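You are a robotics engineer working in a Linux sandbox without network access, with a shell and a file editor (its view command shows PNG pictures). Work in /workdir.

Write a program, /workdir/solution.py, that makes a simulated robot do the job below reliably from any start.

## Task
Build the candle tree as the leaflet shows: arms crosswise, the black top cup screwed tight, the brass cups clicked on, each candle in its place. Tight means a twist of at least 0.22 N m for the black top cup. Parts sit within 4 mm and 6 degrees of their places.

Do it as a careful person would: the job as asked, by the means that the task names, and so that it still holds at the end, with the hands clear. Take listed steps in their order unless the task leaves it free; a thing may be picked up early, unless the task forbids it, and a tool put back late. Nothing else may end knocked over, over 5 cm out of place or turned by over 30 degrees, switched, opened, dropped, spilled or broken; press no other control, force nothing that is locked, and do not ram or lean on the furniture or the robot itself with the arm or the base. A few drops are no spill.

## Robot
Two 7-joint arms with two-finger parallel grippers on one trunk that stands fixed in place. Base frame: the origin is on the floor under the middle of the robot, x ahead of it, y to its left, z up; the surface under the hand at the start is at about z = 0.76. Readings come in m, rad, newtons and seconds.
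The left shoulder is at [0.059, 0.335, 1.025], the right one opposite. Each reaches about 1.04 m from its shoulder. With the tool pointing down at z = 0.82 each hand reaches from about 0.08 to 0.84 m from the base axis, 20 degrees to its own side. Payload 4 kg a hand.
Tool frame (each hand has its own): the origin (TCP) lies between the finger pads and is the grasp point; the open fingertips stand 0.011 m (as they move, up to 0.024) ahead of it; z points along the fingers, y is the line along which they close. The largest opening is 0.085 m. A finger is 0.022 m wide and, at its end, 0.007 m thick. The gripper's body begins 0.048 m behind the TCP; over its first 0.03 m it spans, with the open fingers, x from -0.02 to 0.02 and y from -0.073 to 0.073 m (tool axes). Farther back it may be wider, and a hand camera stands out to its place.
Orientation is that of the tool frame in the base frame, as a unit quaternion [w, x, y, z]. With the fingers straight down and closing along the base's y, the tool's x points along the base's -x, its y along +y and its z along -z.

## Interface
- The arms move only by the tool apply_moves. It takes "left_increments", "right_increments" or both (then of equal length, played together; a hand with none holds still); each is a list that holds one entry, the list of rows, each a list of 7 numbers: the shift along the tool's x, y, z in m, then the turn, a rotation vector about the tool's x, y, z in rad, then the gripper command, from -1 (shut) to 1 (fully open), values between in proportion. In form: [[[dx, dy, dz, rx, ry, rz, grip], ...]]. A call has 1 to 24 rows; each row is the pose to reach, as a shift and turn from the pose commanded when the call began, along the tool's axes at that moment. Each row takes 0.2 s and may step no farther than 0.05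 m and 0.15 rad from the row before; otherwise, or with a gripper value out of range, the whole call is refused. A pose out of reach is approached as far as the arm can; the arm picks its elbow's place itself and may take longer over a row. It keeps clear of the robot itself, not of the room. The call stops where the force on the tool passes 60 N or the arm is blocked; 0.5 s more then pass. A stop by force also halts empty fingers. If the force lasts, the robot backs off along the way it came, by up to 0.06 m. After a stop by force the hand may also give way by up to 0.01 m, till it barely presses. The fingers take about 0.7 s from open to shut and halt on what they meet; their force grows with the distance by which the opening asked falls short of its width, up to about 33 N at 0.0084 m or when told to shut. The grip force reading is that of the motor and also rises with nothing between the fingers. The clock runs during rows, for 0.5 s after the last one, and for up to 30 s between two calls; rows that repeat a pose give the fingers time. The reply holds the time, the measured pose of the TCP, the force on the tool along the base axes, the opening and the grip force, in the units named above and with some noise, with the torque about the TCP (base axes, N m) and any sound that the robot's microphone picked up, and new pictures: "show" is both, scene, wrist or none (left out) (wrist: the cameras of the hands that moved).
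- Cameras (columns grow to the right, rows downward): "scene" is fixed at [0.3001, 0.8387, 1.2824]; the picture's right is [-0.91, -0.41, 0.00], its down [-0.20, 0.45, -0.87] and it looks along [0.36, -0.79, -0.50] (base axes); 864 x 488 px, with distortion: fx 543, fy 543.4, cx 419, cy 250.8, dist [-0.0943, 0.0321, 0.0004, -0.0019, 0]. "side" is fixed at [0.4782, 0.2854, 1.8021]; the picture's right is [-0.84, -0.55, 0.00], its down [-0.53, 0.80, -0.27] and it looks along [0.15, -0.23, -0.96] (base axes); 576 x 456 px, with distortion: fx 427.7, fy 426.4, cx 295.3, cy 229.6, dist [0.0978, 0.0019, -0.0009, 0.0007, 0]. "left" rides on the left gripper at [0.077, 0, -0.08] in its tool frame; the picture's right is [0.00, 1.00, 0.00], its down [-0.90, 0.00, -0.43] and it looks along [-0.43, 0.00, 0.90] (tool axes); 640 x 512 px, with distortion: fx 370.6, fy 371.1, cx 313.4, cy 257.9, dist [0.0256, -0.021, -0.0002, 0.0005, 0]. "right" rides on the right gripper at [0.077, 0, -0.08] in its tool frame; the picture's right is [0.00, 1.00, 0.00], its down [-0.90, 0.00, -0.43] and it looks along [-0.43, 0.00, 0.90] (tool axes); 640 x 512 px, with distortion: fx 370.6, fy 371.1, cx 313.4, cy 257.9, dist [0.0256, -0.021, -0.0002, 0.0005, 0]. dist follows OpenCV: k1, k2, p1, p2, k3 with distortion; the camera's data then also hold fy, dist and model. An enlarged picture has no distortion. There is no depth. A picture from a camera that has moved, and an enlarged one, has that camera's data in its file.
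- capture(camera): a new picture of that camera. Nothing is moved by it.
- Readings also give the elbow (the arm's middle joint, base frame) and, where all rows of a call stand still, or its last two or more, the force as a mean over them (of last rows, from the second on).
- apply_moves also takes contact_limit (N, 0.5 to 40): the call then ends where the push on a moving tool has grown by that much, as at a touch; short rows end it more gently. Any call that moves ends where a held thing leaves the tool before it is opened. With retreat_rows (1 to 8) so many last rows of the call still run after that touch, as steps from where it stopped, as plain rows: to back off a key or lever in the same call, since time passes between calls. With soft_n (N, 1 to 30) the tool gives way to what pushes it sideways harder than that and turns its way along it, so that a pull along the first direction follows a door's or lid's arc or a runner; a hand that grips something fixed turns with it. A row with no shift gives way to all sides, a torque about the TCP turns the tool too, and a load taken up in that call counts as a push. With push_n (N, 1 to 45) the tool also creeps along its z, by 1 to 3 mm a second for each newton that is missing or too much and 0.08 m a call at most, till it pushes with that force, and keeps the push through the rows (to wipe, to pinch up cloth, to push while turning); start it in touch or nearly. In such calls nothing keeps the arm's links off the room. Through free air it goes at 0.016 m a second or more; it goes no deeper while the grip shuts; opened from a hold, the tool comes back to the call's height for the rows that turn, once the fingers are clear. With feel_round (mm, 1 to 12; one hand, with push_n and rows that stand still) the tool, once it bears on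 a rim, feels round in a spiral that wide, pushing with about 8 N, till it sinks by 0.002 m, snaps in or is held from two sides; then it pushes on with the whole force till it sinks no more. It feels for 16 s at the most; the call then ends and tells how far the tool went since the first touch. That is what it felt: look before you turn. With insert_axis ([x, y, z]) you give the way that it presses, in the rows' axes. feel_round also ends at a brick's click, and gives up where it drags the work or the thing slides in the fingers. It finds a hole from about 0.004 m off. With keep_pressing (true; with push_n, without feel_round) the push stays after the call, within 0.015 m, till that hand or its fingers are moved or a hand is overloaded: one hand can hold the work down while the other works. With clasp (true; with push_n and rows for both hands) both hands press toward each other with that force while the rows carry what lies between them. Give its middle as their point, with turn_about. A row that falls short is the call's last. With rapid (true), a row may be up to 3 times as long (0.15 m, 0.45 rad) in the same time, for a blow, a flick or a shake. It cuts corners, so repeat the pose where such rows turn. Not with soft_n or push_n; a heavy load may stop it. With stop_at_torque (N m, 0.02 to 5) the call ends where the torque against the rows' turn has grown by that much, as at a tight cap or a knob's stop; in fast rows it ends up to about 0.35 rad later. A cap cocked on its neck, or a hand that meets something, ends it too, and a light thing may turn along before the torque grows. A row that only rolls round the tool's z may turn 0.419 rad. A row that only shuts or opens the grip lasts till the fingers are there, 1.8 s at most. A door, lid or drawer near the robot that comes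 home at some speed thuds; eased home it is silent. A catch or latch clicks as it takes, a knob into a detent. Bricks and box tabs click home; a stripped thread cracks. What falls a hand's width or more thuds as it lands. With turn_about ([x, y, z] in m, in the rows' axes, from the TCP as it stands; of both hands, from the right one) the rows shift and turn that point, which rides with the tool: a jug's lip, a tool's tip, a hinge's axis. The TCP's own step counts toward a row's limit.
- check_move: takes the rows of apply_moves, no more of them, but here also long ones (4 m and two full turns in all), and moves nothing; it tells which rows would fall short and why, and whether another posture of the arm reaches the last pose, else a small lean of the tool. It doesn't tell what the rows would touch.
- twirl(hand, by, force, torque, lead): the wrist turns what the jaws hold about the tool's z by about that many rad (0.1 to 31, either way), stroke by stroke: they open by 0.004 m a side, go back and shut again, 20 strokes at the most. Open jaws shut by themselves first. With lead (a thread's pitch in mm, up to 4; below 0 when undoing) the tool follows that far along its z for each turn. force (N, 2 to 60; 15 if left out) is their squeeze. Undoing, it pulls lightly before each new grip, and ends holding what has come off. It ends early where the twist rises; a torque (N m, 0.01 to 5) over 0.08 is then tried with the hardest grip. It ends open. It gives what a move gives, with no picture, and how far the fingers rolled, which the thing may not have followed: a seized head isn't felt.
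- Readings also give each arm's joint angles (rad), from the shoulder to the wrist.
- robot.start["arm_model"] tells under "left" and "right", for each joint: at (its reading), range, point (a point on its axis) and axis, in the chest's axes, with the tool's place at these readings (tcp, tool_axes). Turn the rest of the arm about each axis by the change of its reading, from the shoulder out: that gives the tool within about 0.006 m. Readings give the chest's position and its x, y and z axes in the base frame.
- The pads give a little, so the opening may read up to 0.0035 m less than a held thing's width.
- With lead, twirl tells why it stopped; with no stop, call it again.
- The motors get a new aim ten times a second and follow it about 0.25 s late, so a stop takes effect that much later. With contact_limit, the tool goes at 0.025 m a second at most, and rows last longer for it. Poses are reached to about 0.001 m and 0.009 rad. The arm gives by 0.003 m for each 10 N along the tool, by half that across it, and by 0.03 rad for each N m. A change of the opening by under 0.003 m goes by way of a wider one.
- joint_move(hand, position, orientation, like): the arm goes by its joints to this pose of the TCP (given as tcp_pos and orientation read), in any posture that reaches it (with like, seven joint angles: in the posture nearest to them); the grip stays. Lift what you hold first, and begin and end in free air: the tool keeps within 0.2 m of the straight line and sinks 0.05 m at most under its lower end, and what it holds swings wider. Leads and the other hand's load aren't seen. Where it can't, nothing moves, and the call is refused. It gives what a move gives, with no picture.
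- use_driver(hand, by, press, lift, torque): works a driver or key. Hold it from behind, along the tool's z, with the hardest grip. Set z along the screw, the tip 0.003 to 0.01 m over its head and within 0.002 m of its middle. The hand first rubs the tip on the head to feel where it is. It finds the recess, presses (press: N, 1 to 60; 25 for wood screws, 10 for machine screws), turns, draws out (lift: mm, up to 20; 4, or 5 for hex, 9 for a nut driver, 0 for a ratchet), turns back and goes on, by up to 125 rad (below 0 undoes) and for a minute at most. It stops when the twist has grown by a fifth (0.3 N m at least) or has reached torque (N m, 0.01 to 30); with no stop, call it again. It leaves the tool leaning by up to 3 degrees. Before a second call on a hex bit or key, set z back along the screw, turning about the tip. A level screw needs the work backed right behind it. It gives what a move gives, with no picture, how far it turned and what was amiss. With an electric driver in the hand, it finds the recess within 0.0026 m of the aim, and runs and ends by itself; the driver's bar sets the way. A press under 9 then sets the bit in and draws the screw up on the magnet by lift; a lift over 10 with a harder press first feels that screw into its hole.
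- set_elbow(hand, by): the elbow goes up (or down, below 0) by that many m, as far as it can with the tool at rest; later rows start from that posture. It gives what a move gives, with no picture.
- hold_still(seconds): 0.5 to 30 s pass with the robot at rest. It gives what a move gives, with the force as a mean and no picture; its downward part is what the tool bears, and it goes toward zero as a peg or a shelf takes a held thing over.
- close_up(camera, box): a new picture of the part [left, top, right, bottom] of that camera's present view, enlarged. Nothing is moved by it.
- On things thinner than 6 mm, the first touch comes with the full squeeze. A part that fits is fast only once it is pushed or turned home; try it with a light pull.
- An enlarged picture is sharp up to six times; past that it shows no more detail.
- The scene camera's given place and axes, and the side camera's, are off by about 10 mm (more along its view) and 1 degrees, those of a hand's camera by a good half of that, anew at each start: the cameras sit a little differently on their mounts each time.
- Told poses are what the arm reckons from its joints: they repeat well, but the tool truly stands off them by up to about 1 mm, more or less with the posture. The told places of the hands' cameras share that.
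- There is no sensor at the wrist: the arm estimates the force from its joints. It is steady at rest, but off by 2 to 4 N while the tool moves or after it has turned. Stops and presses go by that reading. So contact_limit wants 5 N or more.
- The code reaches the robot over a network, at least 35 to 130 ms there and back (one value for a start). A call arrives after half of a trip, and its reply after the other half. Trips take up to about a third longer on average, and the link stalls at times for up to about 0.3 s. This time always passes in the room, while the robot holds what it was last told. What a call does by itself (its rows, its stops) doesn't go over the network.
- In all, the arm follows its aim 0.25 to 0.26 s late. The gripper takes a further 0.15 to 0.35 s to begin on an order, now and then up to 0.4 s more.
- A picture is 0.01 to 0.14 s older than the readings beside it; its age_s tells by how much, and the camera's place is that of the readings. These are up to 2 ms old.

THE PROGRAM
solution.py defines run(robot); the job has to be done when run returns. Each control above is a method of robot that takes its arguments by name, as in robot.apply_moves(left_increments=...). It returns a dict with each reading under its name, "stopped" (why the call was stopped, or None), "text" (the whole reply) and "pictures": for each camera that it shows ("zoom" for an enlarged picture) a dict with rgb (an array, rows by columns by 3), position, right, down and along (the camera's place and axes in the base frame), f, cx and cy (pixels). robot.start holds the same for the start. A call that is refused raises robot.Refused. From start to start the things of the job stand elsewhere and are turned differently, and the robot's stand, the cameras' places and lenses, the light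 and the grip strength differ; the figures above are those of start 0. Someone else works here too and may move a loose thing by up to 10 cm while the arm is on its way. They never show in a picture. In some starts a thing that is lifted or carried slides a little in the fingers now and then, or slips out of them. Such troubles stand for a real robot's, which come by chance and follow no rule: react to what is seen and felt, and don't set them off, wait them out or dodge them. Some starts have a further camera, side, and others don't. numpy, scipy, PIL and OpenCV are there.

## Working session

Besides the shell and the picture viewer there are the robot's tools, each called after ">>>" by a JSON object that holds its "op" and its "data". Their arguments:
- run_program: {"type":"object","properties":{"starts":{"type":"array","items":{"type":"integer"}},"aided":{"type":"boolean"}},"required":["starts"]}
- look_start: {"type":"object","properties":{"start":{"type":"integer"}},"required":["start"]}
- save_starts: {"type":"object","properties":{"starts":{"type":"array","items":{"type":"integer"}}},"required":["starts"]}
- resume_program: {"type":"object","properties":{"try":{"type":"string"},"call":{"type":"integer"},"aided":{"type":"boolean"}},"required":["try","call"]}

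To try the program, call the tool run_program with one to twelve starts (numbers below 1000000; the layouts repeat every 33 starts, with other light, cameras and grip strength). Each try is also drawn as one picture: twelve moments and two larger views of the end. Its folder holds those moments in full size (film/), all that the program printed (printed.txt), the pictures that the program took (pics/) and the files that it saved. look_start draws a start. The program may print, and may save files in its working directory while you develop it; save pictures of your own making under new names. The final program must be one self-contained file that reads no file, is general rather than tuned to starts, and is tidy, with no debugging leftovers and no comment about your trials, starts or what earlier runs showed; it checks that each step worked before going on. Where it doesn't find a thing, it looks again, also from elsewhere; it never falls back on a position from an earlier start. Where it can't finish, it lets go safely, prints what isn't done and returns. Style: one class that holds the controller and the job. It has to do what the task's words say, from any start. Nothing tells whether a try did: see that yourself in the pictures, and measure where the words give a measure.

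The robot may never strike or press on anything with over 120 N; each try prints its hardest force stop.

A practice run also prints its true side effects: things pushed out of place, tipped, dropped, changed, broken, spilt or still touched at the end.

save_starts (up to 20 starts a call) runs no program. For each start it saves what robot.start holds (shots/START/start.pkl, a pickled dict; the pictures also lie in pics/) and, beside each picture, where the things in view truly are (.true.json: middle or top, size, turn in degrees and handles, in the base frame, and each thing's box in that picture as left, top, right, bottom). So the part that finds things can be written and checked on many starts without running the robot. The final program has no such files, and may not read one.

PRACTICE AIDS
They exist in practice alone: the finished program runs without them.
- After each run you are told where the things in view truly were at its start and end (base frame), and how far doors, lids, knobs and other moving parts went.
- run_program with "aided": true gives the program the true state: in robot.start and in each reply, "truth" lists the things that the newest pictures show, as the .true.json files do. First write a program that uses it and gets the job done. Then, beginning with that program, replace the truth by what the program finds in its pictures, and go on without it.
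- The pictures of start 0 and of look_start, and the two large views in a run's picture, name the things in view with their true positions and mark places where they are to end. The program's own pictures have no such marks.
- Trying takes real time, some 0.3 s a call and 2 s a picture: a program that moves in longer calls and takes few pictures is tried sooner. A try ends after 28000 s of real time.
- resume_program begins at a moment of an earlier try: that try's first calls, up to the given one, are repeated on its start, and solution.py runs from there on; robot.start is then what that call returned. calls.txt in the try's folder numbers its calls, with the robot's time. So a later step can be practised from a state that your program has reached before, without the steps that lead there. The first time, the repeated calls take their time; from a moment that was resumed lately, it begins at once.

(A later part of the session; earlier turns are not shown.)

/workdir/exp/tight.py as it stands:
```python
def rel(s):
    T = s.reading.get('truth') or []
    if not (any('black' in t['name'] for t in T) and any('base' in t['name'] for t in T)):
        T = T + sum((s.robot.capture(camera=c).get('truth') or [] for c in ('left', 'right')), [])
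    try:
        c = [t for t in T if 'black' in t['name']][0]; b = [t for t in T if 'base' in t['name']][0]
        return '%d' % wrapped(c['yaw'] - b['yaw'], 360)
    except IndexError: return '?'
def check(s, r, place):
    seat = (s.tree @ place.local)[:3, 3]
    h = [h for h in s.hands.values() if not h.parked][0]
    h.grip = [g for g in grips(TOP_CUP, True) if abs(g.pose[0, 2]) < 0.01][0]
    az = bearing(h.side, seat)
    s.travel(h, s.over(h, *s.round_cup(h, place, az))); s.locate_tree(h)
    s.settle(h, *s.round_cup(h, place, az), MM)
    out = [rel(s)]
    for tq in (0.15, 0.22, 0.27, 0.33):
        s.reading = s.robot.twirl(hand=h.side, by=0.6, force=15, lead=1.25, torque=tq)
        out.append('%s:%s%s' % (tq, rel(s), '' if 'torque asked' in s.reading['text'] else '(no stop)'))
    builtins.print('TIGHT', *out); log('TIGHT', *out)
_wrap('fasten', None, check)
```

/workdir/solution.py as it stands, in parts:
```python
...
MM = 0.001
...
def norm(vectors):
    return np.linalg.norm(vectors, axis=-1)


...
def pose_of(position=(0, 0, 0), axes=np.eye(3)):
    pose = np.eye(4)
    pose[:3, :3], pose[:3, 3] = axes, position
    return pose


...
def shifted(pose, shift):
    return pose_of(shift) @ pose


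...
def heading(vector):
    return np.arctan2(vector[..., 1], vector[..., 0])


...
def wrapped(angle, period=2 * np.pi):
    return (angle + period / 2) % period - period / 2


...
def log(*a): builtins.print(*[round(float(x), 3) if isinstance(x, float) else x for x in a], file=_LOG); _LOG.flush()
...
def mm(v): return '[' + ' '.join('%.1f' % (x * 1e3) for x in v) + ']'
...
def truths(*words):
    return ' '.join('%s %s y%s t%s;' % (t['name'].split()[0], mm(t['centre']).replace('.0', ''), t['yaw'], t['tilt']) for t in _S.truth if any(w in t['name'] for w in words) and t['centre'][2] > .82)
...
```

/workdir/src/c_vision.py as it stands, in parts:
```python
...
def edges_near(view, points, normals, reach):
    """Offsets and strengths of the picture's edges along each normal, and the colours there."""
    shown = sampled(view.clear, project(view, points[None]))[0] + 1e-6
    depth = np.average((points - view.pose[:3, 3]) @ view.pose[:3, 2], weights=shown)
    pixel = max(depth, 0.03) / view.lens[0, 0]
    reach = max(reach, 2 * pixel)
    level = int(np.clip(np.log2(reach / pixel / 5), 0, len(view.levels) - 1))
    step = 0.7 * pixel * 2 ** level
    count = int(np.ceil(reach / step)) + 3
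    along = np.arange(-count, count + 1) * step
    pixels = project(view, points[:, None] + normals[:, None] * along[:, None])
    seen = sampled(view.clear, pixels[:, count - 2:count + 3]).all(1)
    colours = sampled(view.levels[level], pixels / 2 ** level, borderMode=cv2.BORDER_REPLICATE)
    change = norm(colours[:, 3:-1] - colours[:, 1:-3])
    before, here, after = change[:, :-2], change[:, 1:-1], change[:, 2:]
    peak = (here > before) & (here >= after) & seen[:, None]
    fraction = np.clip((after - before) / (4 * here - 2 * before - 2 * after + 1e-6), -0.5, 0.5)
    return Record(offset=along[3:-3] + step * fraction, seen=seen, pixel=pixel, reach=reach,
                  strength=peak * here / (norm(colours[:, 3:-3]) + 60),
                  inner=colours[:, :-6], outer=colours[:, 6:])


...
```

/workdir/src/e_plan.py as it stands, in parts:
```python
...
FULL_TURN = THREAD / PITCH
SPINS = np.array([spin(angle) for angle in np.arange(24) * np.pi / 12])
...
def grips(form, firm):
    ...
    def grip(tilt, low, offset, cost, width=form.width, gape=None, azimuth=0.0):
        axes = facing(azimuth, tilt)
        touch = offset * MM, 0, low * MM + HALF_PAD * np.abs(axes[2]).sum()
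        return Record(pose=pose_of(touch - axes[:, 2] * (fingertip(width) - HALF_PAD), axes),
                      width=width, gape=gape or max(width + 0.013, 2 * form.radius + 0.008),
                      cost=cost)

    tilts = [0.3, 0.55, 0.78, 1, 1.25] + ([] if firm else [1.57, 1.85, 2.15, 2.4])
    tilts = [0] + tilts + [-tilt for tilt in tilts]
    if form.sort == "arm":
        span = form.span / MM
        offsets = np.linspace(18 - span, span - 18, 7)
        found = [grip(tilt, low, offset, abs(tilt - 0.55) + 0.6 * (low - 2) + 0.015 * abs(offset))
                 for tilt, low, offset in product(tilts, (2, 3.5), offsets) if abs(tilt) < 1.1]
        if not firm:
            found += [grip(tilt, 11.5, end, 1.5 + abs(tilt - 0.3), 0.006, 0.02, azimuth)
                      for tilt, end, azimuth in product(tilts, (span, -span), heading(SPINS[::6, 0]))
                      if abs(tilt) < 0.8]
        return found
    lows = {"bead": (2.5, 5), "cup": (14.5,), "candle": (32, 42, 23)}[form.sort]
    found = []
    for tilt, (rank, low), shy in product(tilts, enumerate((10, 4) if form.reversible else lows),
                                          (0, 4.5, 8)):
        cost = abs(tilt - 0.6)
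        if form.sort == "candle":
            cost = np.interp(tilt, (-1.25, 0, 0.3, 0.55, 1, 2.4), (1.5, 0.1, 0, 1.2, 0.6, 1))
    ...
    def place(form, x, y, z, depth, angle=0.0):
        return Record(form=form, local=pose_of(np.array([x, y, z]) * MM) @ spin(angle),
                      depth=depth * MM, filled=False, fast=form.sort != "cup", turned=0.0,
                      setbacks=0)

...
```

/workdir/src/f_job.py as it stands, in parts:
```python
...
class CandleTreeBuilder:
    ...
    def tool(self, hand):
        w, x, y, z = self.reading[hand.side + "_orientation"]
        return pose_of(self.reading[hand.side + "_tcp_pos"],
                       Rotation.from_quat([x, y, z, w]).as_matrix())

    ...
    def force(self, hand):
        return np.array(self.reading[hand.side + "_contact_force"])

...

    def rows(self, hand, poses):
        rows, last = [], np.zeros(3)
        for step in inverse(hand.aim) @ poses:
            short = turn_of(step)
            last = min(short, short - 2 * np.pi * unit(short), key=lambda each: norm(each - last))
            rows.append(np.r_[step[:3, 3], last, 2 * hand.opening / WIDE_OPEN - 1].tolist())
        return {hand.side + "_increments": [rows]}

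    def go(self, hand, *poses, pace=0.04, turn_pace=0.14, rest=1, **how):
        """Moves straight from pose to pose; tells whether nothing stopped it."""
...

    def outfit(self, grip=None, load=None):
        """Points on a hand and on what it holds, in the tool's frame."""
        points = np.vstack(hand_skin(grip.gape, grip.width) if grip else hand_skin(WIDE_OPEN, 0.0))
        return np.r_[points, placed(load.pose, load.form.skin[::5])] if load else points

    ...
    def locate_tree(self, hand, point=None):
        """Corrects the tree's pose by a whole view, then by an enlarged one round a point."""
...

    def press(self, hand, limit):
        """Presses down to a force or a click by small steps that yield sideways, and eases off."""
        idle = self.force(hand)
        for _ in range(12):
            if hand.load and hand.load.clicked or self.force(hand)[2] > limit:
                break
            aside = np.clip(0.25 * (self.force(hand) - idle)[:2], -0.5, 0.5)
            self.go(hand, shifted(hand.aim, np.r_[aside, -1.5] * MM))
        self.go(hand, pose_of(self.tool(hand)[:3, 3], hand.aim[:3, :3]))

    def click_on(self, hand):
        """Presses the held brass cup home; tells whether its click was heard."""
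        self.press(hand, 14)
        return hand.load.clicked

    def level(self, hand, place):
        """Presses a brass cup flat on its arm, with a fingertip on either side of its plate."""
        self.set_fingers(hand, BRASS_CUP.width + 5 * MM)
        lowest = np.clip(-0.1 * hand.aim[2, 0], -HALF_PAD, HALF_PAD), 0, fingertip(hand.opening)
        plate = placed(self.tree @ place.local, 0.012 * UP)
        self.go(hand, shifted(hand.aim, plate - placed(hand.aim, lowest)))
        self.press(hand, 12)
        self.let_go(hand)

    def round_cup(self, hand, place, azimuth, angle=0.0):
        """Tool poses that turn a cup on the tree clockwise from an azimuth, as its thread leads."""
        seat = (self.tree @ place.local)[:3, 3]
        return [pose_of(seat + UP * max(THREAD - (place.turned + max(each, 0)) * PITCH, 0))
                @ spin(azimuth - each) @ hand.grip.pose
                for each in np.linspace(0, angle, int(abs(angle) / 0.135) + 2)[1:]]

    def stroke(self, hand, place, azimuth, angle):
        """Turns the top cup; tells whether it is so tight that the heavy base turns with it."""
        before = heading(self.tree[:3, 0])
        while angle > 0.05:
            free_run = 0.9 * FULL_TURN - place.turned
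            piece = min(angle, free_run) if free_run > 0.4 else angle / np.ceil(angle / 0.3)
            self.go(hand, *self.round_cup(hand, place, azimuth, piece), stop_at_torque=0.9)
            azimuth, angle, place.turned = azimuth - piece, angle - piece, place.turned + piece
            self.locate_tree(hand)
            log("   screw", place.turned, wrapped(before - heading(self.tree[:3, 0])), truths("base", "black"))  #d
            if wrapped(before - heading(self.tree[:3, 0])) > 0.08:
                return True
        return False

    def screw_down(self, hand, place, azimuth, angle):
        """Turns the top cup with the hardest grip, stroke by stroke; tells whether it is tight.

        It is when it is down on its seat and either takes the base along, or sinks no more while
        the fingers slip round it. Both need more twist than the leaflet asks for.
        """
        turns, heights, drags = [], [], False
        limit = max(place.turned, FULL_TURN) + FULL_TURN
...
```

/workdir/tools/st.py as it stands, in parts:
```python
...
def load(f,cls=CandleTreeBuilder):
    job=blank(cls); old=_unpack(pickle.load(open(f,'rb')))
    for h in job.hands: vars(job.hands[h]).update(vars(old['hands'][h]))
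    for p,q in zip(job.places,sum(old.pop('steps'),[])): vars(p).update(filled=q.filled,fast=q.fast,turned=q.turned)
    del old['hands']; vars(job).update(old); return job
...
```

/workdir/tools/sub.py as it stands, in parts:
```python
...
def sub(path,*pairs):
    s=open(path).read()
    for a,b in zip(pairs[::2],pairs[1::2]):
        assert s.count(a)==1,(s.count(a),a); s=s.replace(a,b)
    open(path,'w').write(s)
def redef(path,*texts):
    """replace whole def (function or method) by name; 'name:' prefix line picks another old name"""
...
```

>>> {"op": "run_program", "data": {"starts": [105,109,113,114,119,120,121,125], "aided": true}}

```text
start 105: the program ran to its end; ended at 552 s after 265 calls; force stops 0; side effects: none; picture: runs/035_start105/film.png
truly, at the start (base frame, m): candle tree base middle [0.543, 0.029, 0.831], turned -90.0 degrees; wide green bead middle [0.622, 0.25, 0.784], turned -109.0 degrees; round red bead middle [0.66, 0.069, 0.778], turned 139.0 degrees; slim white bead middle [0.726, 0.367, 0.782], turned -57.0 degrees; long wooden arm middle [0.605, 0.476, 0.774], turned -156.0 degrees; short wooden arm middle [0.546, 0.208, 0.776], turned -69.0 degrees; green taper candle middle [0.733, -0.083, 0.798], turned -63.0 degrees; green taper candle middle [0.661, -0.197, 0.807], turned -146.0 degrees; white taper candle middle [0.489, -0.251, 0.807], turned 79.0 degrees; white taper candle middle [0.484, -0.204, 0.807], turned -3.0 degrees; red taper candle middle [0.74, -0.198, 0.798], turned 28.0 degrees; black top cup middle [0.466, -0.362, 0.775], turned 32.0 degrees; brass candle cup middle [0.447, 0.15, 0.775], turned 138.0 degrees; brass candle cup middle [0.565, -0.337, 0.775], turned -62.0 degrees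; brass candle cup middle [0.553, -0.115, 0.784], turned -152.0 degrees; brass candle cup middle [0.548, -0.216, 0.784], turned 28.0 degrees
truly, at the end (base frame, m): candle tree base middle [0.547, 0.031, 0.831], turned -97.0 degrees; wide green bead middle [0.547, 0.031, 0.797], turned -149.0 degrees; round red bead middle [0.548, 0.031, 0.84], turned 150.0 degrees; slim white bead middle [0.548, 0.031, 0.881], turned -90.0 degrees; long wooden arm middle [0.548, 0.031, 0.821], turned 173.0 degrees; short wooden arm middle [0.547, 0.031, 0.867], turned -97.0 degrees; green taper candle middle [0.733, -0.083, 0.798], turned -63.0 degrees; green taper candle middle [0.661, -0.197, 0.807], turned -146.0 degrees; white taper candle middle [0.489, -0.251, 0.807], turned 79.0 degrees; white taper candle middle [0.484, -0.204, 0.807], turned -3.0 degrees; red taper candle middle [0.74, -0.198, 0.798], turned 28.0 degrees; black top cup middle [0.547, 0.031, 0.909], turned 27.0 degrees; brass candle cup middle [0.447, 0.15, 0.775], turned 138.0 degrees; brass candle cup middle [0.565, -0.337, 0.775], turned -62.0 degrees; brass candle cup middle [0.553, -0.115, 0.784], turned -152.0 degrees; brass candle cup middle [0.548, -0.216, 0.784], turned 28.0 degrees
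TIGHT 168 0.15:145 0.22:139 0.27:135 0.33:124

start 109: the program ran to its end; ended at 537 s after 275 calls; force stops 0; side effects: none; picture: runs/035_start109/film.png
truly, at the start (base frame, m): candle tree base middle [0.593, 0.093, 0.831], turned -9.0 degrees; wide green bead middle [0.746, 0.159, 0.775], turned 149.0 degrees; round red bead middle [0.673, 0.257, 0.787], turned -92.0 degrees; slim white bead middle [0.789, 0.411, 0.782], turned -17.0 degrees; long wooden arm middle [0.651, 0.512, 0.778], turned 136.0 degrees; short wooden arm middle [0.646, 0.354, 0.786], turned 2.0 degrees; green taper candle middle [0.708, -0.305, 0.798], turned -157.0 degrees; green taper candle middle [0.727, -0.131, 0.807], turned 151.0 degrees; white taper candle middle [0.658, -0.213, 0.807], turned 103.0 degrees; white taper candle middle [0.744, -0.209, 0.807], turned -37.0 degrees; red taper candle middle [0.755, -0.255, 0.807], turned -105.0 degrees; black top cup middle [0.578, -0.029, 0.775], turned -114.0 degrees; brass candle cup middle [0.608, -0.157, 0.784], turned 71.0 degrees; brass candle cup middle [0.637, -0.28, 0.784], turned -121.0 degrees; brass candle cup middle [0.759, -0.033, 0.775], turned -123.0 degrees; brass candle cup middle [0.597, -0.357, 0.775], turned 132.0 degrees
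truly, at the end (base frame, m): candle tree base middle [0.591, 0.096, 0.831], turned -28.0 degrees; wide green bead middle [0.591, 0.096, 0.797], turned 138.0 degrees; round red bead middle [0.592, 0.096, 0.84], turned -119.0 degrees; slim white bead middle [0.591, 0.095, 0.881], turned -73.0 degrees; long wooden arm middle [0.591, 0.096, 0.821], turned 152.0 degrees; short wooden arm middle [0.591, 0.096, 0.867], turned -118.0 degrees; green taper candle middle [0.708, -0.305, 0.798], turned -157.0 degrees; green taper candle middle [0.727, -0.131, 0.807], turned 151.0 degrees; white taper candle middle [0.658, -0.213, 0.807], turned 103.0 degrees; white taper candle middle [0.744, -0.209, 0.807], turned -37.0 degrees; red taper candle middle [0.755, -0.255, 0.807], turned -105.0 degrees; black top cup middle [0.591, 0.096, 0.909], turned -178.0 degrees; brass candle cup middle [0.608, -0.157, 0.784], turned 71.0 degrees; brass candle cup middle [0.637, -0.28, 0.784], turned -121.0 degrees; brass candle cup middle [0.759, -0.033, 0.775], turned -123.0 degrees; brass candle cup middle [0.597, -0.357, 0.775], turned 132.0 degrees
TIGHT -151 0.15:-150 0.22:-150 0.27:-150 0.33:-150

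start 113: the program ran to its end; ended at 688 s after 337 calls; force stops 0; side effects: none; picture: runs/035_start113/film.png
truly, at the start (base frame, m): candle tree base middle [0.577, 0.19, 0.831], turned -16.0 degrees; wide green bead middle [0.505, 0.423, 0.78], turned 9.0 degrees; round red bead middle [0.693, 0.588, 0.778], turned 95.0 degrees; slim white bead middle [0.808, 0.315, 0.772], turned 53.0 degrees; long wooden arm middle [0.647, 0.489, 0.786], turned 3.0 degrees; short wooden arm middle [0.65, 0.434, 0.786], turned 3.0 degrees; green taper candle middle [0.676, -0.18, 0.807], turned -85.0 degrees; green taper candle middle [0.603, -0.085, 0.807], turned 141.0 degrees; white taper candle middle [0.824, 0.024, 0.77], turned 91.0 degrees; white taper candle middle [0.745, -0.126, 0.811], turned -90.0 degrees; red taper candle middle [0.745, -0.09, 0.811], turned -90.0 degrees; black top cup middle [0.671, -0.286, 0.775], turned -176.0 degrees; brass candle cup middle [0.54, -0.076, 0.784], turned 178.0 degrees; brass candle cup middle [0.553, 0.054, 0.775], turned 76.0 degrees; brass candle cup middle [0.711, 0.06, 0.775], turned -65.0 degrees; brass candle cup middle [0.501, -0.21, 0.775], turned 126.0 degrees
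truly, at the end (base frame, m): candle tree base middle [0.581, 0.19, 0.831], turned -21.0 degrees; wide green bead middle [0.581, 0.19, 0.797], turned -16.0 degrees; round red bead middle [0.582, 0.19, 0.84], turned 81.0 degrees; slim white bead middle [0.582, 0.189, 0.881], turned -66.0 degrees; long wooden arm middle [0.581, 0.19, 0.821], turned -22.0 degrees; short wooden arm middle [0.581, 0.19, 0.867], turned -112.0 degrees; green taper candle middle [0.676, -0.18, 0.807], turned -85.0 degrees; green taper candle middle [0.603, -0.085, 0.807], turned 141.0 degrees; white taper candle middle [0.824, 0.024, 0.77], turned 91.0 degrees; white taper candle middle [0.745, -0.126, 0.811], turned -90.0 degrees; red taper candle middle [0.745, -0.09, 0.811], turned -90.0 degrees; black top cup middle [0.581, 0.19, 0.909], turned -176.0 degrees; brass candle cup middle [0.54, -0.076, 0.784], turned 178.0 degrees; brass candle cup middle [0.553, 0.054, 0.775], turned 76.0 degrees; brass candle cup middle [0.711, 0.06, 0.775], turned -65.0 degrees; brass candle cup middle [0.501, -0.21, 0.775], turned 126.0 degrees
Setback: the white bead isn't where it was seen.
TIGHT -142 0.15:-142 0.22:-144 0.27:-146 0.33:-155

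start 114: the program ran to its end; ended at 606 s after 289 calls; force stops 0; side effects: none; picture: runs/035_start114/film.png
truly, at the start (base frame, m): candle tree base middle [0.564, 0.131, 0.831], turned -35.0 degrees; wide green bead middle [0.623, 0.518, 0.775], turned 80.0 degrees; round red bead middle [0.441, 0.307, 0.778], turned -46.0 degrees; slim white bead middle [0.714, 0.336, 0.782], turned -36.0 degrees; long wooden arm middle [0.605, 0.423, 0.786], turned 0.0 degrees; short wooden arm middle [0.583, 0.361, 0.786], turned -8.0 degrees; green taper candle middle [0.695, -0.104, 0.811], turned -90.0 degrees; green taper candle middle [0.576, -0.155, 0.807], turned 93.0 degrees; white taper candle middle [0.71, 0.01, 0.77], turned 1.0 degrees; white taper candle middle [0.557, -0.056, 0.807], turned 174.0 degrees; red taper candle middle [0.618, -0.028, 0.798], turned -33.0 degrees; black top cup middle [0.432, -0.135, 0.776], turned 93.0 degrees; brass candle cup middle [0.447, -0.013, 0.775], turned 47.0 degrees; brass candle cup middle [0.61, -0.099, 0.784], turned 99.0 degrees; brass candle cup middle [0.437, -0.222, 0.775], turned 118.0 degrees; brass candle cup middle [0.581, -0.304, 0.775], turned -65.0 degrees
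truly, at the end (base frame, m): candle tree base middle [0.562, 0.131, 0.831], turned -44.0 degrees; wide green bead middle [0.562, 0.131, 0.797], turned 36.0 degrees; round red bead middle [0.563, 0.132, 0.84], turned -73.0 degrees; slim white bead middle [0.562, 0.131, 0.881], turned -67.0 degrees; long wooden arm middle [0.562, 0.131, 0.821], turned -43.0 degrees; short wooden arm middle [0.562, 0.131, 0.867], turned 45.0 degrees; green taper candle middle [0.695, -0.104, 0.811], turned -90.0 degrees; green taper candle middle [0.576, -0.155, 0.807], turned 93.0 degrees; white taper candle middle [0.71, 0.01, 0.77], turned 1.0 degrees; white taper candle middle [0.557, -0.056, 0.807], turned 174.0 degrees; red taper candle middle [0.618, -0.028, 0.798], turned -33.0 degrees; black top cup middle [0.562, 0.131, 0.909], turned 177.0 degrees; brass candle cup middle [0.447, -0.013, 0.775], turned 47.0 degrees; brass candle cup middle [0.61, -0.099, 0.784], turned 99.0 degrees; brass candle cup middle [0.437, -0.222, 0.775], turned 118.0 degrees; brass candle cup middle [0.581, -0.304, 0.775], turned -65.0 degrees
TIGHT -138 0.15:-137 0.22:-139 0.27:-139 0.33:-139

start 119: the program ran to its end; ended at 543 s after 272 calls; force stops 0; side effects: none; picture: runs/035_start119/film.png
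truly, at the start (base frame, m): candle tree base middle [0.559, 0.055, 0.831], turned -89.0 degrees; wide green bead middle [0.682, 0.461, 0.775], turned 64.0 degrees; round red bead middle [0.697, 0.088, 0.778], turned -177.0 degrees; slim white bead middle [0.703, 0.302, 0.782], turned -93.0 degrees; long wooden arm middle [0.633, 0.371, 0.786], turned 4.0 degrees; short wooden arm middle [0.58, 0.262, 0.778], turned 130.0 degrees; green taper candle middle [0.578, -0.239, 0.807], turned 83.0 degrees; green taper candle middle [0.745, -0.075, 0.798], turned 10.0 degrees; white taper candle middle [0.745, -0.118, 0.811], turned -90.0 degrees; white taper candle middle [0.618, -0.234, 0.807], turned -166.0 degrees; red taper candle middle [0.662, -0.219, 0.807], turned 80.0 degrees; black top cup middle [0.672, -0.051, 0.775], turned 124.0 degrees; brass candle cup middle [0.488, -0.149, 0.775], turned 109.0 degrees; brass candle cup middle [0.497, -0.242, 0.775], turned 151.0 degrees; brass candle cup middle [0.612, -0.15, 0.784], turned -94.0 degrees; brass candle cup middle [0.649, -0.311, 0.777], turned 144.0 degrees
truly, at the end (base frame, m): candle tree base middle [0.562, 0.057, 0.831], turned -94.0 degrees; wide green bead middle [0.562, 0.057, 0.797], turned 22.0 degrees; round red bead middle [0.562, 0.056, 0.84], turned -171.0 degrees; slim white bead middle [0.562, 0.057, 0.881], turned -133.0 degrees; long wooden arm middle [0.562, 0.057, 0.821], turned -94.0 degrees; short wooden arm middle [0.562, 0.057, 0.867], turned 176.0 degrees; green taper candle middle [0.578, -0.239, 0.807], turned 83.0 degrees; green taper candle middle [0.745, -0.075, 0.798], turned 10.0 degrees; white taper candle middle [0.745, -0.118, 0.811], turned -90.0 degrees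; white taper candle middle [0.618, -0.234, 0.807], turned -166.0 degrees; red taper candle middle [0.662, -0.219, 0.807], turned 80.0 degrees; black top cup middle [0.562, 0.057, 0.909], turned 123.0 degrees; brass candle cup middle [0.488, -0.149, 0.775], turned 109.0 degrees; brass candle cup middle [0.497, -0.242, 0.775], turned 151.0 degrees; brass candle cup middle [0.612, -0.15, 0.784], turned -94.0 degrees; brass candle cup middle [0.649, -0.311, 0.777], turned 144.0 degrees
TIGHT -136 0.15:-136 0.22:-136 0.27:-141 0.33:-143

start 120: the program ran to its end; ended at 648 s after 320 calls; force stops 0; side effects: none; picture: runs/035_start120/film.png
truly, at the start (base frame, m): candle tree base middle [0.556, 0.11, 0.831], turned -117.0 degrees; wide green bead middle [0.58, 0.501, 0.775], turned -160.0 degrees; round red bead middle [0.485, 0.342, 0.787], turned -7.0 degrees; slim white bead middle [0.551, 0.274, 0.782], turned -73.0 degrees; long wooden arm middle [0.595, 0.39, 0.786], turned 0.0 degrees; short wooden arm middle [0.595, 0.335, 0.786], turned 0.0 degrees; green taper candle middle [0.643, -0.275, 0.807], turned 104.0 degrees; green taper candle middle [0.563, -0.177, 0.807], turned 159.0 degrees; white taper candle middle [0.622, -0.2, 0.807], turned -77.0 degrees; white taper candle middle [0.473, -0.245, 0.807], turned -171.0 degrees; red taper candle middle [0.534, -0.075, 0.798], turned -59.0 degrees; black top cup middle [0.584, -0.044, 0.775], turned -177.0 degrees; brass candle cup middle [0.452, -0.172, 0.777], turned -36.0 degrees; brass candle cup middle [0.647, -0.028, 0.775], turned -2.0 degrees; brass candle cup middle [0.552, -0.265, 0.784], turned -92.0 degrees; brass candle cup middle [0.468, -0.029, 0.775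], turned 116.0 degrees
truly, at the end (base frame, m): candle tree base middle [0.556, 0.114, 0.831], turned -126.0 degrees; wide green bead middle [0.556, 0.115, 0.797], turned 136.0 degrees; round red bead middle [0.556, 0.115, 0.84], turned -28.0 degrees; slim white bead middle [0.556, 0.114, 0.881], turned -116.0 degrees; long wooden arm middle [0.556, 0.114, 0.821], turned -37.0 degrees; short wooden arm middle [0.556, 0.114, 0.867], turned 53.0 degrees; green taper candle middle [0.643, -0.275, 0.807], turned 104.0 degrees; green taper candle middle [0.563, -0.177, 0.807], turned 159.0 degrees; white taper candle middle [0.622, -0.2, 0.807], turned -77.0 degrees; white taper candle middle [0.473, -0.245, 0.807], turned -171.0 degrees; red taper candle middle [0.534, -0.075, 0.798], turned -59.0 degrees; black top cup middle [0.556, 0.114, 0.909], turned 139.0 degrees; brass candle cup middle [0.452, -0.172, 0.777], turned -36.0 degrees; brass candle cup middle [0.647, -0.028, 0.775], turned -2.0 degrees; brass candle cup middle [0.552, -0.265, 0.784], turned -92.0 degrees; brass candle cup middle [0.468, -0.029, 0.775], turned 116.0 degrees
Setback: the red bead slipped out of the fingers.
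TIGHT -89 0.15:-89 0.22:-91 0.27:-94 0.33:-95

start 121: the program ran to its end; ended at 593 s after 291 calls; force stops 0; side effects: none; picture: runs/035_start121/film.png
truly, at the start (base frame, m): candle tree base middle [0.597, 0.091, 0.831], turned -180.0 degrees; wide green bead middle [0.421, 0.239, 0.775], turned 69.0 degrees; round red bead middle [0.596, 0.337, 0.787], turned -22.0 degrees; slim white bead middle [0.752, 0.34, 0.772], turned -92.0 degrees; long wooden arm middle [0.526, 0.347, 0.778], turned -83.0 degrees; short wooden arm middle [0.597, 0.538, 0.769], turned 47.0 degrees; green taper candle middle [0.569, -0.047, 0.807], turned 23.0 degrees; green taper candle middle [0.606, -0.047, 0.807], turned -3.0 degrees; white taper candle middle [0.613, -0.081, 0.807], turned 91.0 degrees; white taper candle middle [0.555, -0.279, 0.77], turned 14.0 degrees; red taper candle middle [0.573, -0.235, 0.807], turned -42.0 degrees; black top cup middle [0.526, -0.119, 0.784], turned 105.0 degrees; brass candle cup middle [0.474, -0.301, 0.775], turned 177.0 degrees; brass candle cup middle [0.456, 0.005, 0.775], turned 92.0 degrees; brass candle cup middle [0.487, 0.154, 0.775], turned -6.0 degrees; brass candle cup middle [0.629, -0.152, 0.784], turned -70.0 degrees
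truly, at the end (base frame, m): candle tree base middle [0.595, 0.091, 0.831], turned 175.0 degrees; wide green bead middle [0.596, 0.091, 0.797], turned 40.0 degrees; round red bead middle [0.595, 0.091, 0.84], turned -31.0 degrees; slim white bead middle [0.595, 0.091, 0.881], turned -81.0 degrees; long wooden arm middle [0.595, 0.091, 0.821], turned 174.0 degrees; short wooden arm middle [0.595, 0.091, 0.867], turned -96.0 degrees; green taper candle middle [0.569, -0.047, 0.807], turned 23.0 degrees; green taper candle middle [0.606, -0.047, 0.807], turned -3.0 degrees; white taper candle middle [0.613, -0.081, 0.807], turned 91.0 degrees; white taper candle middle [0.555, -0.279, 0.77], turned 14.0 degrees; red taper candle middle [0.573, -0.235, 0.807], turned -42.0 degrees; black top cup middle [0.595, 0.091, 0.909], turned 96.0 degrees; brass candle cup middle [0.474, -0.301, 0.775], turned 177.0 degrees; brass candle cup middle [0.456, 0.005, 0.775], turned 92.0 degrees; brass candle cup middle [0.487, 0.154, 0.775], turned -6.0 degrees; brass candle cup middle [0.629, -0.152, 0.784], turned -70.0 degrees
TIGHT -78 0.15:-78 0.22:-79 0.27:-79 0.33:-79(no stop)

start 125: the program ran to its end; ended at 707 s after 350 calls; force stops 0; side effects: none; picture: runs/035_start125/film.png
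truly, at the start (base frame, m): candle tree base middle [0.482, -0.005, 0.831], turned 9.0 degrees; wide green bead middle [0.391, 0.263, 0.775], turned 142.0 degrees; round red bead middle [0.481, 0.118, 0.778], turned -111.0 degrees; slim white bead middle [0.401, 0.2, 0.772], turned -94.0 degrees; long wooden arm middle [0.571, 0.408, 0.773], turned 13.0 degrees; short wooden arm middle [0.563, 0.22, 0.778], turned 77.0 degrees; green taper candle middle [0.608, -0.195, 0.807], turned -159.0 degrees; green taper candle middle [0.571, -0.1, 0.77], turned 175.0 degrees; white taper candle middle [0.509, -0.297, 0.807], turned 154.0 degrees; white taper candle middle [0.367, -0.191, 0.77], turned -90.0 degrees; red taper candle middle [0.645, -0.24, 0.811], turned -90.0 degrees; black top cup middle [0.521, -0.396, 0.775], turned 47.0 degrees; brass candle cup middle [0.419, -0.384, 0.775], turned -8.0 degrees; brass candle cup middle [0.47, -0.156, 0.784], turned -47.0 degrees; brass candle cup middle [0.606, -0.086, 0.775], turned -100.0 degrees; brass candle cup middle [0.533, -0.206, 0.784], turned 92.0 degrees
truly, at the end (base frame, m): candle tree base middle [0.48, -0.006, 0.831], turned -5.0 degrees; wide green bead middle [0.48, -0.006, 0.797], turned 141.0 degrees; round red bead middle [0.48, -0.006, 0.84], turned -116.0 degrees; slim white bead middle [0.48, -0.006, 0.881], turned -131.0 degrees; long wooden arm middle [0.48, -0.006, 0.821], turned -5.0 degrees; short wooden arm middle [0.48, -0.006, 0.867], turned 85.0 degrees; green taper candle middle [0.608, -0.195, 0.807], turned -159.0 degrees; green taper candle middle [0.571, -0.1, 0.77], turned 175.0 degrees; white taper candle middle [0.509, -0.297, 0.807], turned 154.0 degrees; white taper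 candle middle [0.367, -0.191, 0.77], turned -90.0 degrees; red taper candle middle [0.645, -0.24, 0.811], turned -90.0 degrees; black top cup middle [0.48, -0.006, 0.909], turned 43.0 degrees; brass candle cup middle [0.419, -0.384, 0.775], turned -8.0 degrees; brass candle cup middle [0.47, -0.156, 0.784], turned -47.0 degrees; brass candle cup middle [0.606, -0.086, 0.775], turned -100.0 degrees; brass candle cup middle [0.533, -0.206, 0.784], turned 92.0 degrees
Setback: the fingers didn't get hold of the long arm.
TIGHT 48 0.15:48 0.22:48 0.27:48 0.33:48(no stop)
```

```bash
cd /workdir && for s in 105 113; do L=$(grep -n "   height" runs/035_start$s/log.txt | tail -1 | cut -d: -f1); sed -n "$((L-24)),$((L))p" runs/035_start$s/log.txt | grep -v cover | sed 's/  */ /g; s/moved.*err/err/' | cut -c1-150; echo; done
```

```text
 #240 474s l set_fingers 3 [540.4 23.8 932.9] F [ 0.3 -0.9 2.6] Tz -0.05 w26.8
 #241 476s l stroke 4 [538.7 24.8 932.9] F [ 0.2 0.6 -0.6] Tz 0.04 w26.8
 #242 fit locate_tree tree q0.66 err [-0.1 -0.2 -0.7] tilt 0/0 dyaw -0.1
 screw 23.577 -0.002 candle [544 30 831] y-91.0 t0; black [544 30 909] y152.0 t0;
 #243 479s l stroke 4 [537.4 26.6 932.7] F [ 0.2 -1.2 -1.5] Tz 0.07 w26.8
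 #244 fit locate_tree tree q0.66 err [-0.1 -0.1 -0.6] tilt 0/0 dyaw -0.0
 screw 23.862 -0.003 candle [544 30 831] y-91.0 t0; black [544 30 909] y136.0 t0;
 #245 481s l stroke 4 [536.9 28.6 932.7] F [-3.1 -0.4 -4.4] Tz 0.06 w26.8
 #246 fit locate_tree tree q0.64 err [-0.0 0.2 -0.6] tilt 0/0 dyaw -0.2
 screw 24.148 -0.0 candle [544 30 831] y-91.0 t0; black [544 30 909] y120.0 t0;
 #247 483s l stroke 4 [537.8 31.6 932.6] F [ 0.1 -0.5 -4.5] Tz 0.1 w26.8
 #248 fit locate_tree tree q0.62 err [0.2 0.2 -0.8] tilt 0/0 dyaw -0.5
 screw 24.434 0.022 candle [545 31 831] y-92.0 t0; black [545 31 909] y103.0 t0;
 #249 485s l stroke 4 [539.9 34.1 932.9] F [ 0.7 4.3 -4. ] Tz -0.11 w26.8
 #250 fit locate_tree tree q0.64 err [0.5 0.0 -0.6] tilt 0/0 dyaw -0.6
 screw 24.719 0.058 candle [546 32 831] y-94.0 t0; black [546 32 909] y87.0 t0;
 #251 487s l stroke 4 [542.0 35.3 932.9] F [-0.1 -0.8 -4.1] Tz 0.12 w26.8
 #252 fit locate_tree tree q0.63 err [0.7 0.2 -0.4] tilt 0/0 dyaw -0.2
 screw 25.005 0.105 candle [547 31 831] y-97.0 t0; black [547 31 909] y71.0 t0;
 #253 490s l set_fingers 3 [542.0 35.2 931.6] F [-0.3 0. 0.4] Tz 0.04 w42.8
 #254 493s l screw_down 13 [544.2 25.2 933.8] F [ 1.2 -0.3 0.8] Tz 0.09 w42.8
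 #255 494s l settle 2 [544.3 24.9 934.0] F [1.4 0.4 0.1] Tz 0.08 w42.8
 #256 fit sight black top cup q0.81 err [0.5 0.2 -0.5] tilt 0/0
 height 25.005 893.471 893.594 inf

 #312 615s l stroke 4 [571.7 186.4 933.4] F [-0.9 -1.2 0.1] Tz 0.21 w26.8
 #313 fit locate_tree tree q0.63 err [0.3 -0.5 -0.6] tilt 0/0 dyaw -0.0
 screw 24.148 -0.003 candle [579 190 831] y-17.0 t0; black [579 190 909] y-83.0 t0;
 #314 617s l stroke 4 [571.3 188.7 933.6] F [-5. 0.1 1. ] Tz 0.05 w26.8
 #315 fit locate_tree tree q0.60 err [0.5 -0.2 -0.3] tilt 0/0 dyaw -0.2
 screw 24.434 0.0 candle [579 190 831] y-17.0 t0; black [579 190 909] y-99.0 t0;
 #316 619s l stroke 4 [571.2 190.9 933.7] F [-5.2 0.6 0.7] Tz 0.14 w26.8
 #317 fit locate_tree tree q0.58 err [0.5 -0.1 -0.5] tilt 0/0 dyaw -0.3
 screw 24.719 0.003 candle [579 190 831] y-17.0 t0; black [579 190 909] y-116.0 t0;
 #318 620s l stroke 4 [572.1 193.5 933.5] F [-5.4 3.5 -0.1] Tz -0.15 w26.8
 #319 fit locate_tree tree q0.60 err [0.8 0.5 -0.8] tilt 0/0 dyaw -0.6
 screw 25.005 0.008 candle [579 190 831] y-17.0 t0; black [579 190 909] y-132.0 t0;
 #320 622s l stroke 4 [573.9 195.5 933.6] F [-2.3 1.8 1.7] Tz 0.19 w26.8
 #321 fit locate_tree tree q0.62 err [0.5 0.6 -0.3] tilt 0/0 dyaw -0.6
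 screw 25.29 0.024 candle [580 190 831] y-18.0 t0; black [580 190 909] y-148.0 t0;
 #322 624s l stroke 4 [577.2 196.5 933.7] F [-1.7 1.7 0.1] Tz 0.19 w26.8
 #323 fit locate_tree tree q0.66 err [1.0 -0.1 -0.1] tilt 0/0 dyaw -0.8
 screw 25.576 0.081 candle [581 190 831] y-21.0 t0; black [581 190 909] y-164.0 t0;
 #324 626s l set_fingers 3 [576.5 195.4 933.8] F [-1.2 -0.1 0.4] Tz 0.05 w42.8
 #325 630s l screw_down 17 [579.6 182.6 934.4] F [2.3 1.5 0.1] Tz 0.0 w42.8
 #326 631s l settle 2 [579.5 182.5 934.3] F [2.1 1.6 0. ] Tz -0.05 w42.8
 #327 632s l settle 1 [580.5 182.9 934.3] F [2. 0.9 0.5] Tz -0.06 w42.8
 #328 fit sight black top cup q0.80 err [0.6 -0.0 -0.2] tilt 0/0
 height 25.576 893.794 893.925 inf
```

```bash
cd /workdir && python - <<'E'
import sys; sys.path.insert(0,'tools')
from sub import *
p='src/f_job.py'
redef(p,'''
    def press(self, hand, limit):
        """Presses down, up to a force or a click, by small steps that yield sideways."""
        idle = self.force(hand)
        for _ in range(12):
            if hand.load and hand.load.clicked or self.force(hand)[2] > limit:
                break
            aside = np.clip(0.25 * (self.force(hand) - idle)[:2], -0.5, 0.5)
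            self.go(hand, shifted(hand.aim, np.r_[aside, -1.5] * MM))

    def ease_off(self, hand):
        self.go(hand, pose_of(self.tool(hand)[:3, 3], hand.aim[:3, :3]))
''','''
    def stroke(self, hand, place, azimuth, angle):
        """Turns the top cup; tells whether the base turns with it, though it is pressed down."""
        before, unloaded = heading(self.tree[:3, 0]), hand.aim[:3, 3]
        pressing, drags = place.turned + angle > 0.9 * FULL_TURN, False
        if pressing:
            self.press(hand, 10)
        offset = hand.aim[:3, 3] - unloaded
        while angle > 0.05 and not drags:
            free_run = 0.9 * FULL_TURN - place.turned
            piece = min(angle, free_run) if free_run > 0.4 else angle / np.ceil(angle / 0.3)
            poses = shifted(self.round_cup(hand, place, azimuth, piece), offset)
            self.go(hand, *poses, stop_at_torque=0.9)
            azimuth, angle, place.turned = azimuth - piece, angle - piece, place.turned + piece
            self.locate_tree(hand)
            log("   screw", place.turned, wrapped(before - heading(self.tree[:3, 0])), truths("base", "black"), mm(offset))  #d
            drags = wrapped(before - heading(self.tree[:3, 0])) > 0.1
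        if pressing:
            self.ease_off(hand)
        return drags
''')
sub(p,'''        self.press(hand, 14)
''','''        self.press(hand, 14)
        self.ease_off(hand)
''','''        self.press(hand, 12)
''','''        self.press(hand, 12)
        self.ease_off(hand)
''','''    def rows(self, hand, poses):''','''    @staticmethod
    def rows(hand, poses):''','''    def outfit(self, grip=None, load=None):''','''    @staticmethod
    def outfit(grip=None, load=None):''')
sub('src/c_vision.py','''                  strength=peak * here / (norm(colours[:, 3:-3]) + 60),
                  inner=colours[:, :-6], outer=colours[:, 6:])''','''                  strength=peak * here / (norm(colours[:, 3:-3]) + 60), inner=colours[:, :-6])''','and the colours there.','and the colours inside.')
sub('src/e_plan.py','''            found += [grip(tilt, 11.5, end, 1.5 + abs(tilt - 0.3), 0.006, 0.02, azimuth)
                      for tilt, end, azimuth in product(tilts, (span, -span), heading(SPINS[::6, 0]))
                      if abs(tilt) < 0.8]''','''            found += [grip(tilt, 11.5, stud, 1.5 + abs(tilt - 0.3), 0.006, 0.02, side * np.pi / 2)
                      for tilt, stud, side in product(tilts, (span, -span), range(4))
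                      if abs(tilt) < 0.8]''')
E
L=$(grep -n "get hold" runs/035_start125/log.txt | cut -d: -f1); sed -n "$((L-12)),$((L))p" runs/035_start125/log.txt | cut -c1-170; grep "^ take long" runs/035_start125/log.txt
python tools/build.py 6; cat exp/tight.py >> solution.py
```

```text
      #65 157s l travel 12 [516.7 279.3 907.8] F [-0.6 -0.9 -0.1] Tz 0.04 w85.2 q [ 0.2  0.3 -0.   2.1  0.5  0.3 -0.8]
   #66 fit examine long arm q0.58 moved [0.0 0.0 -0.1] [-0.5 -0.1 -0. ] err [-0.2 1.0 -0.4] tilt 23/21 dyaw 0.3
== #66 157s real 256s filled 1
 take long arm [570.8 409.0 773.7] lean 23 left cost 1.5 tilt 0.30 [94.1 0.0 37.8] twist 0.1>0.2 to [562.0 512.0 760.0]
      #68 164s l travel 12 [659.3 441.9 840.3] F [-2.2 -1.1 -0.2] Tz -0.15 w19.7 q [-0.8  0.9 -0.7  1.5  0.1  0.6 -0. ]
   #69 fit sight long arm q0.62 moved [-2.4 0.0 0.0] [ 0.  -0.  -0.4] err [-2.6 1.0 0.7] tilt 23/21 dyaw -0.1
   sight cover 0.86
      #70 166s l take 3 [657.5 441.0 801.5] F [-0.3 -0.5  1.5] Tz 0.31 w19.7
   #71 fit sight long arm q0.41 moved [2.8 -1.2 0.1] [ 0.  -0.   0.7] err [0.1 -0.1 0.8] tilt 23/21 dyaw 0.6
   sight cover 0.69
      #72 167s l settle 2 [659.6 441.4 800.6] F [-0.8 -0.8  1. ] Tz 0.23 w19.7
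      #73 169s l set_fingers 3 [659.6 441.4 800.7] F [-0.2 -0.2  1.7] Tz 0.13 w0.0
!! 73 Setback: the fingers didn't get hold of the long arm.
 take long arm [570.8 409.0 773.7] lean 23 left cost 1.5 tilt 0.30 [94.1 0.0 37.8] twist 0.1>0.2 to [562.0 512.0 760.0]
 take long arm [571.5 407.7 773.3] lean 0 left cost 2.2 tilt 0.00 [80.0 0.0 25.6] twist 0.1>0.7 to [482.4 -5.1 812.0]
1944 lines
```

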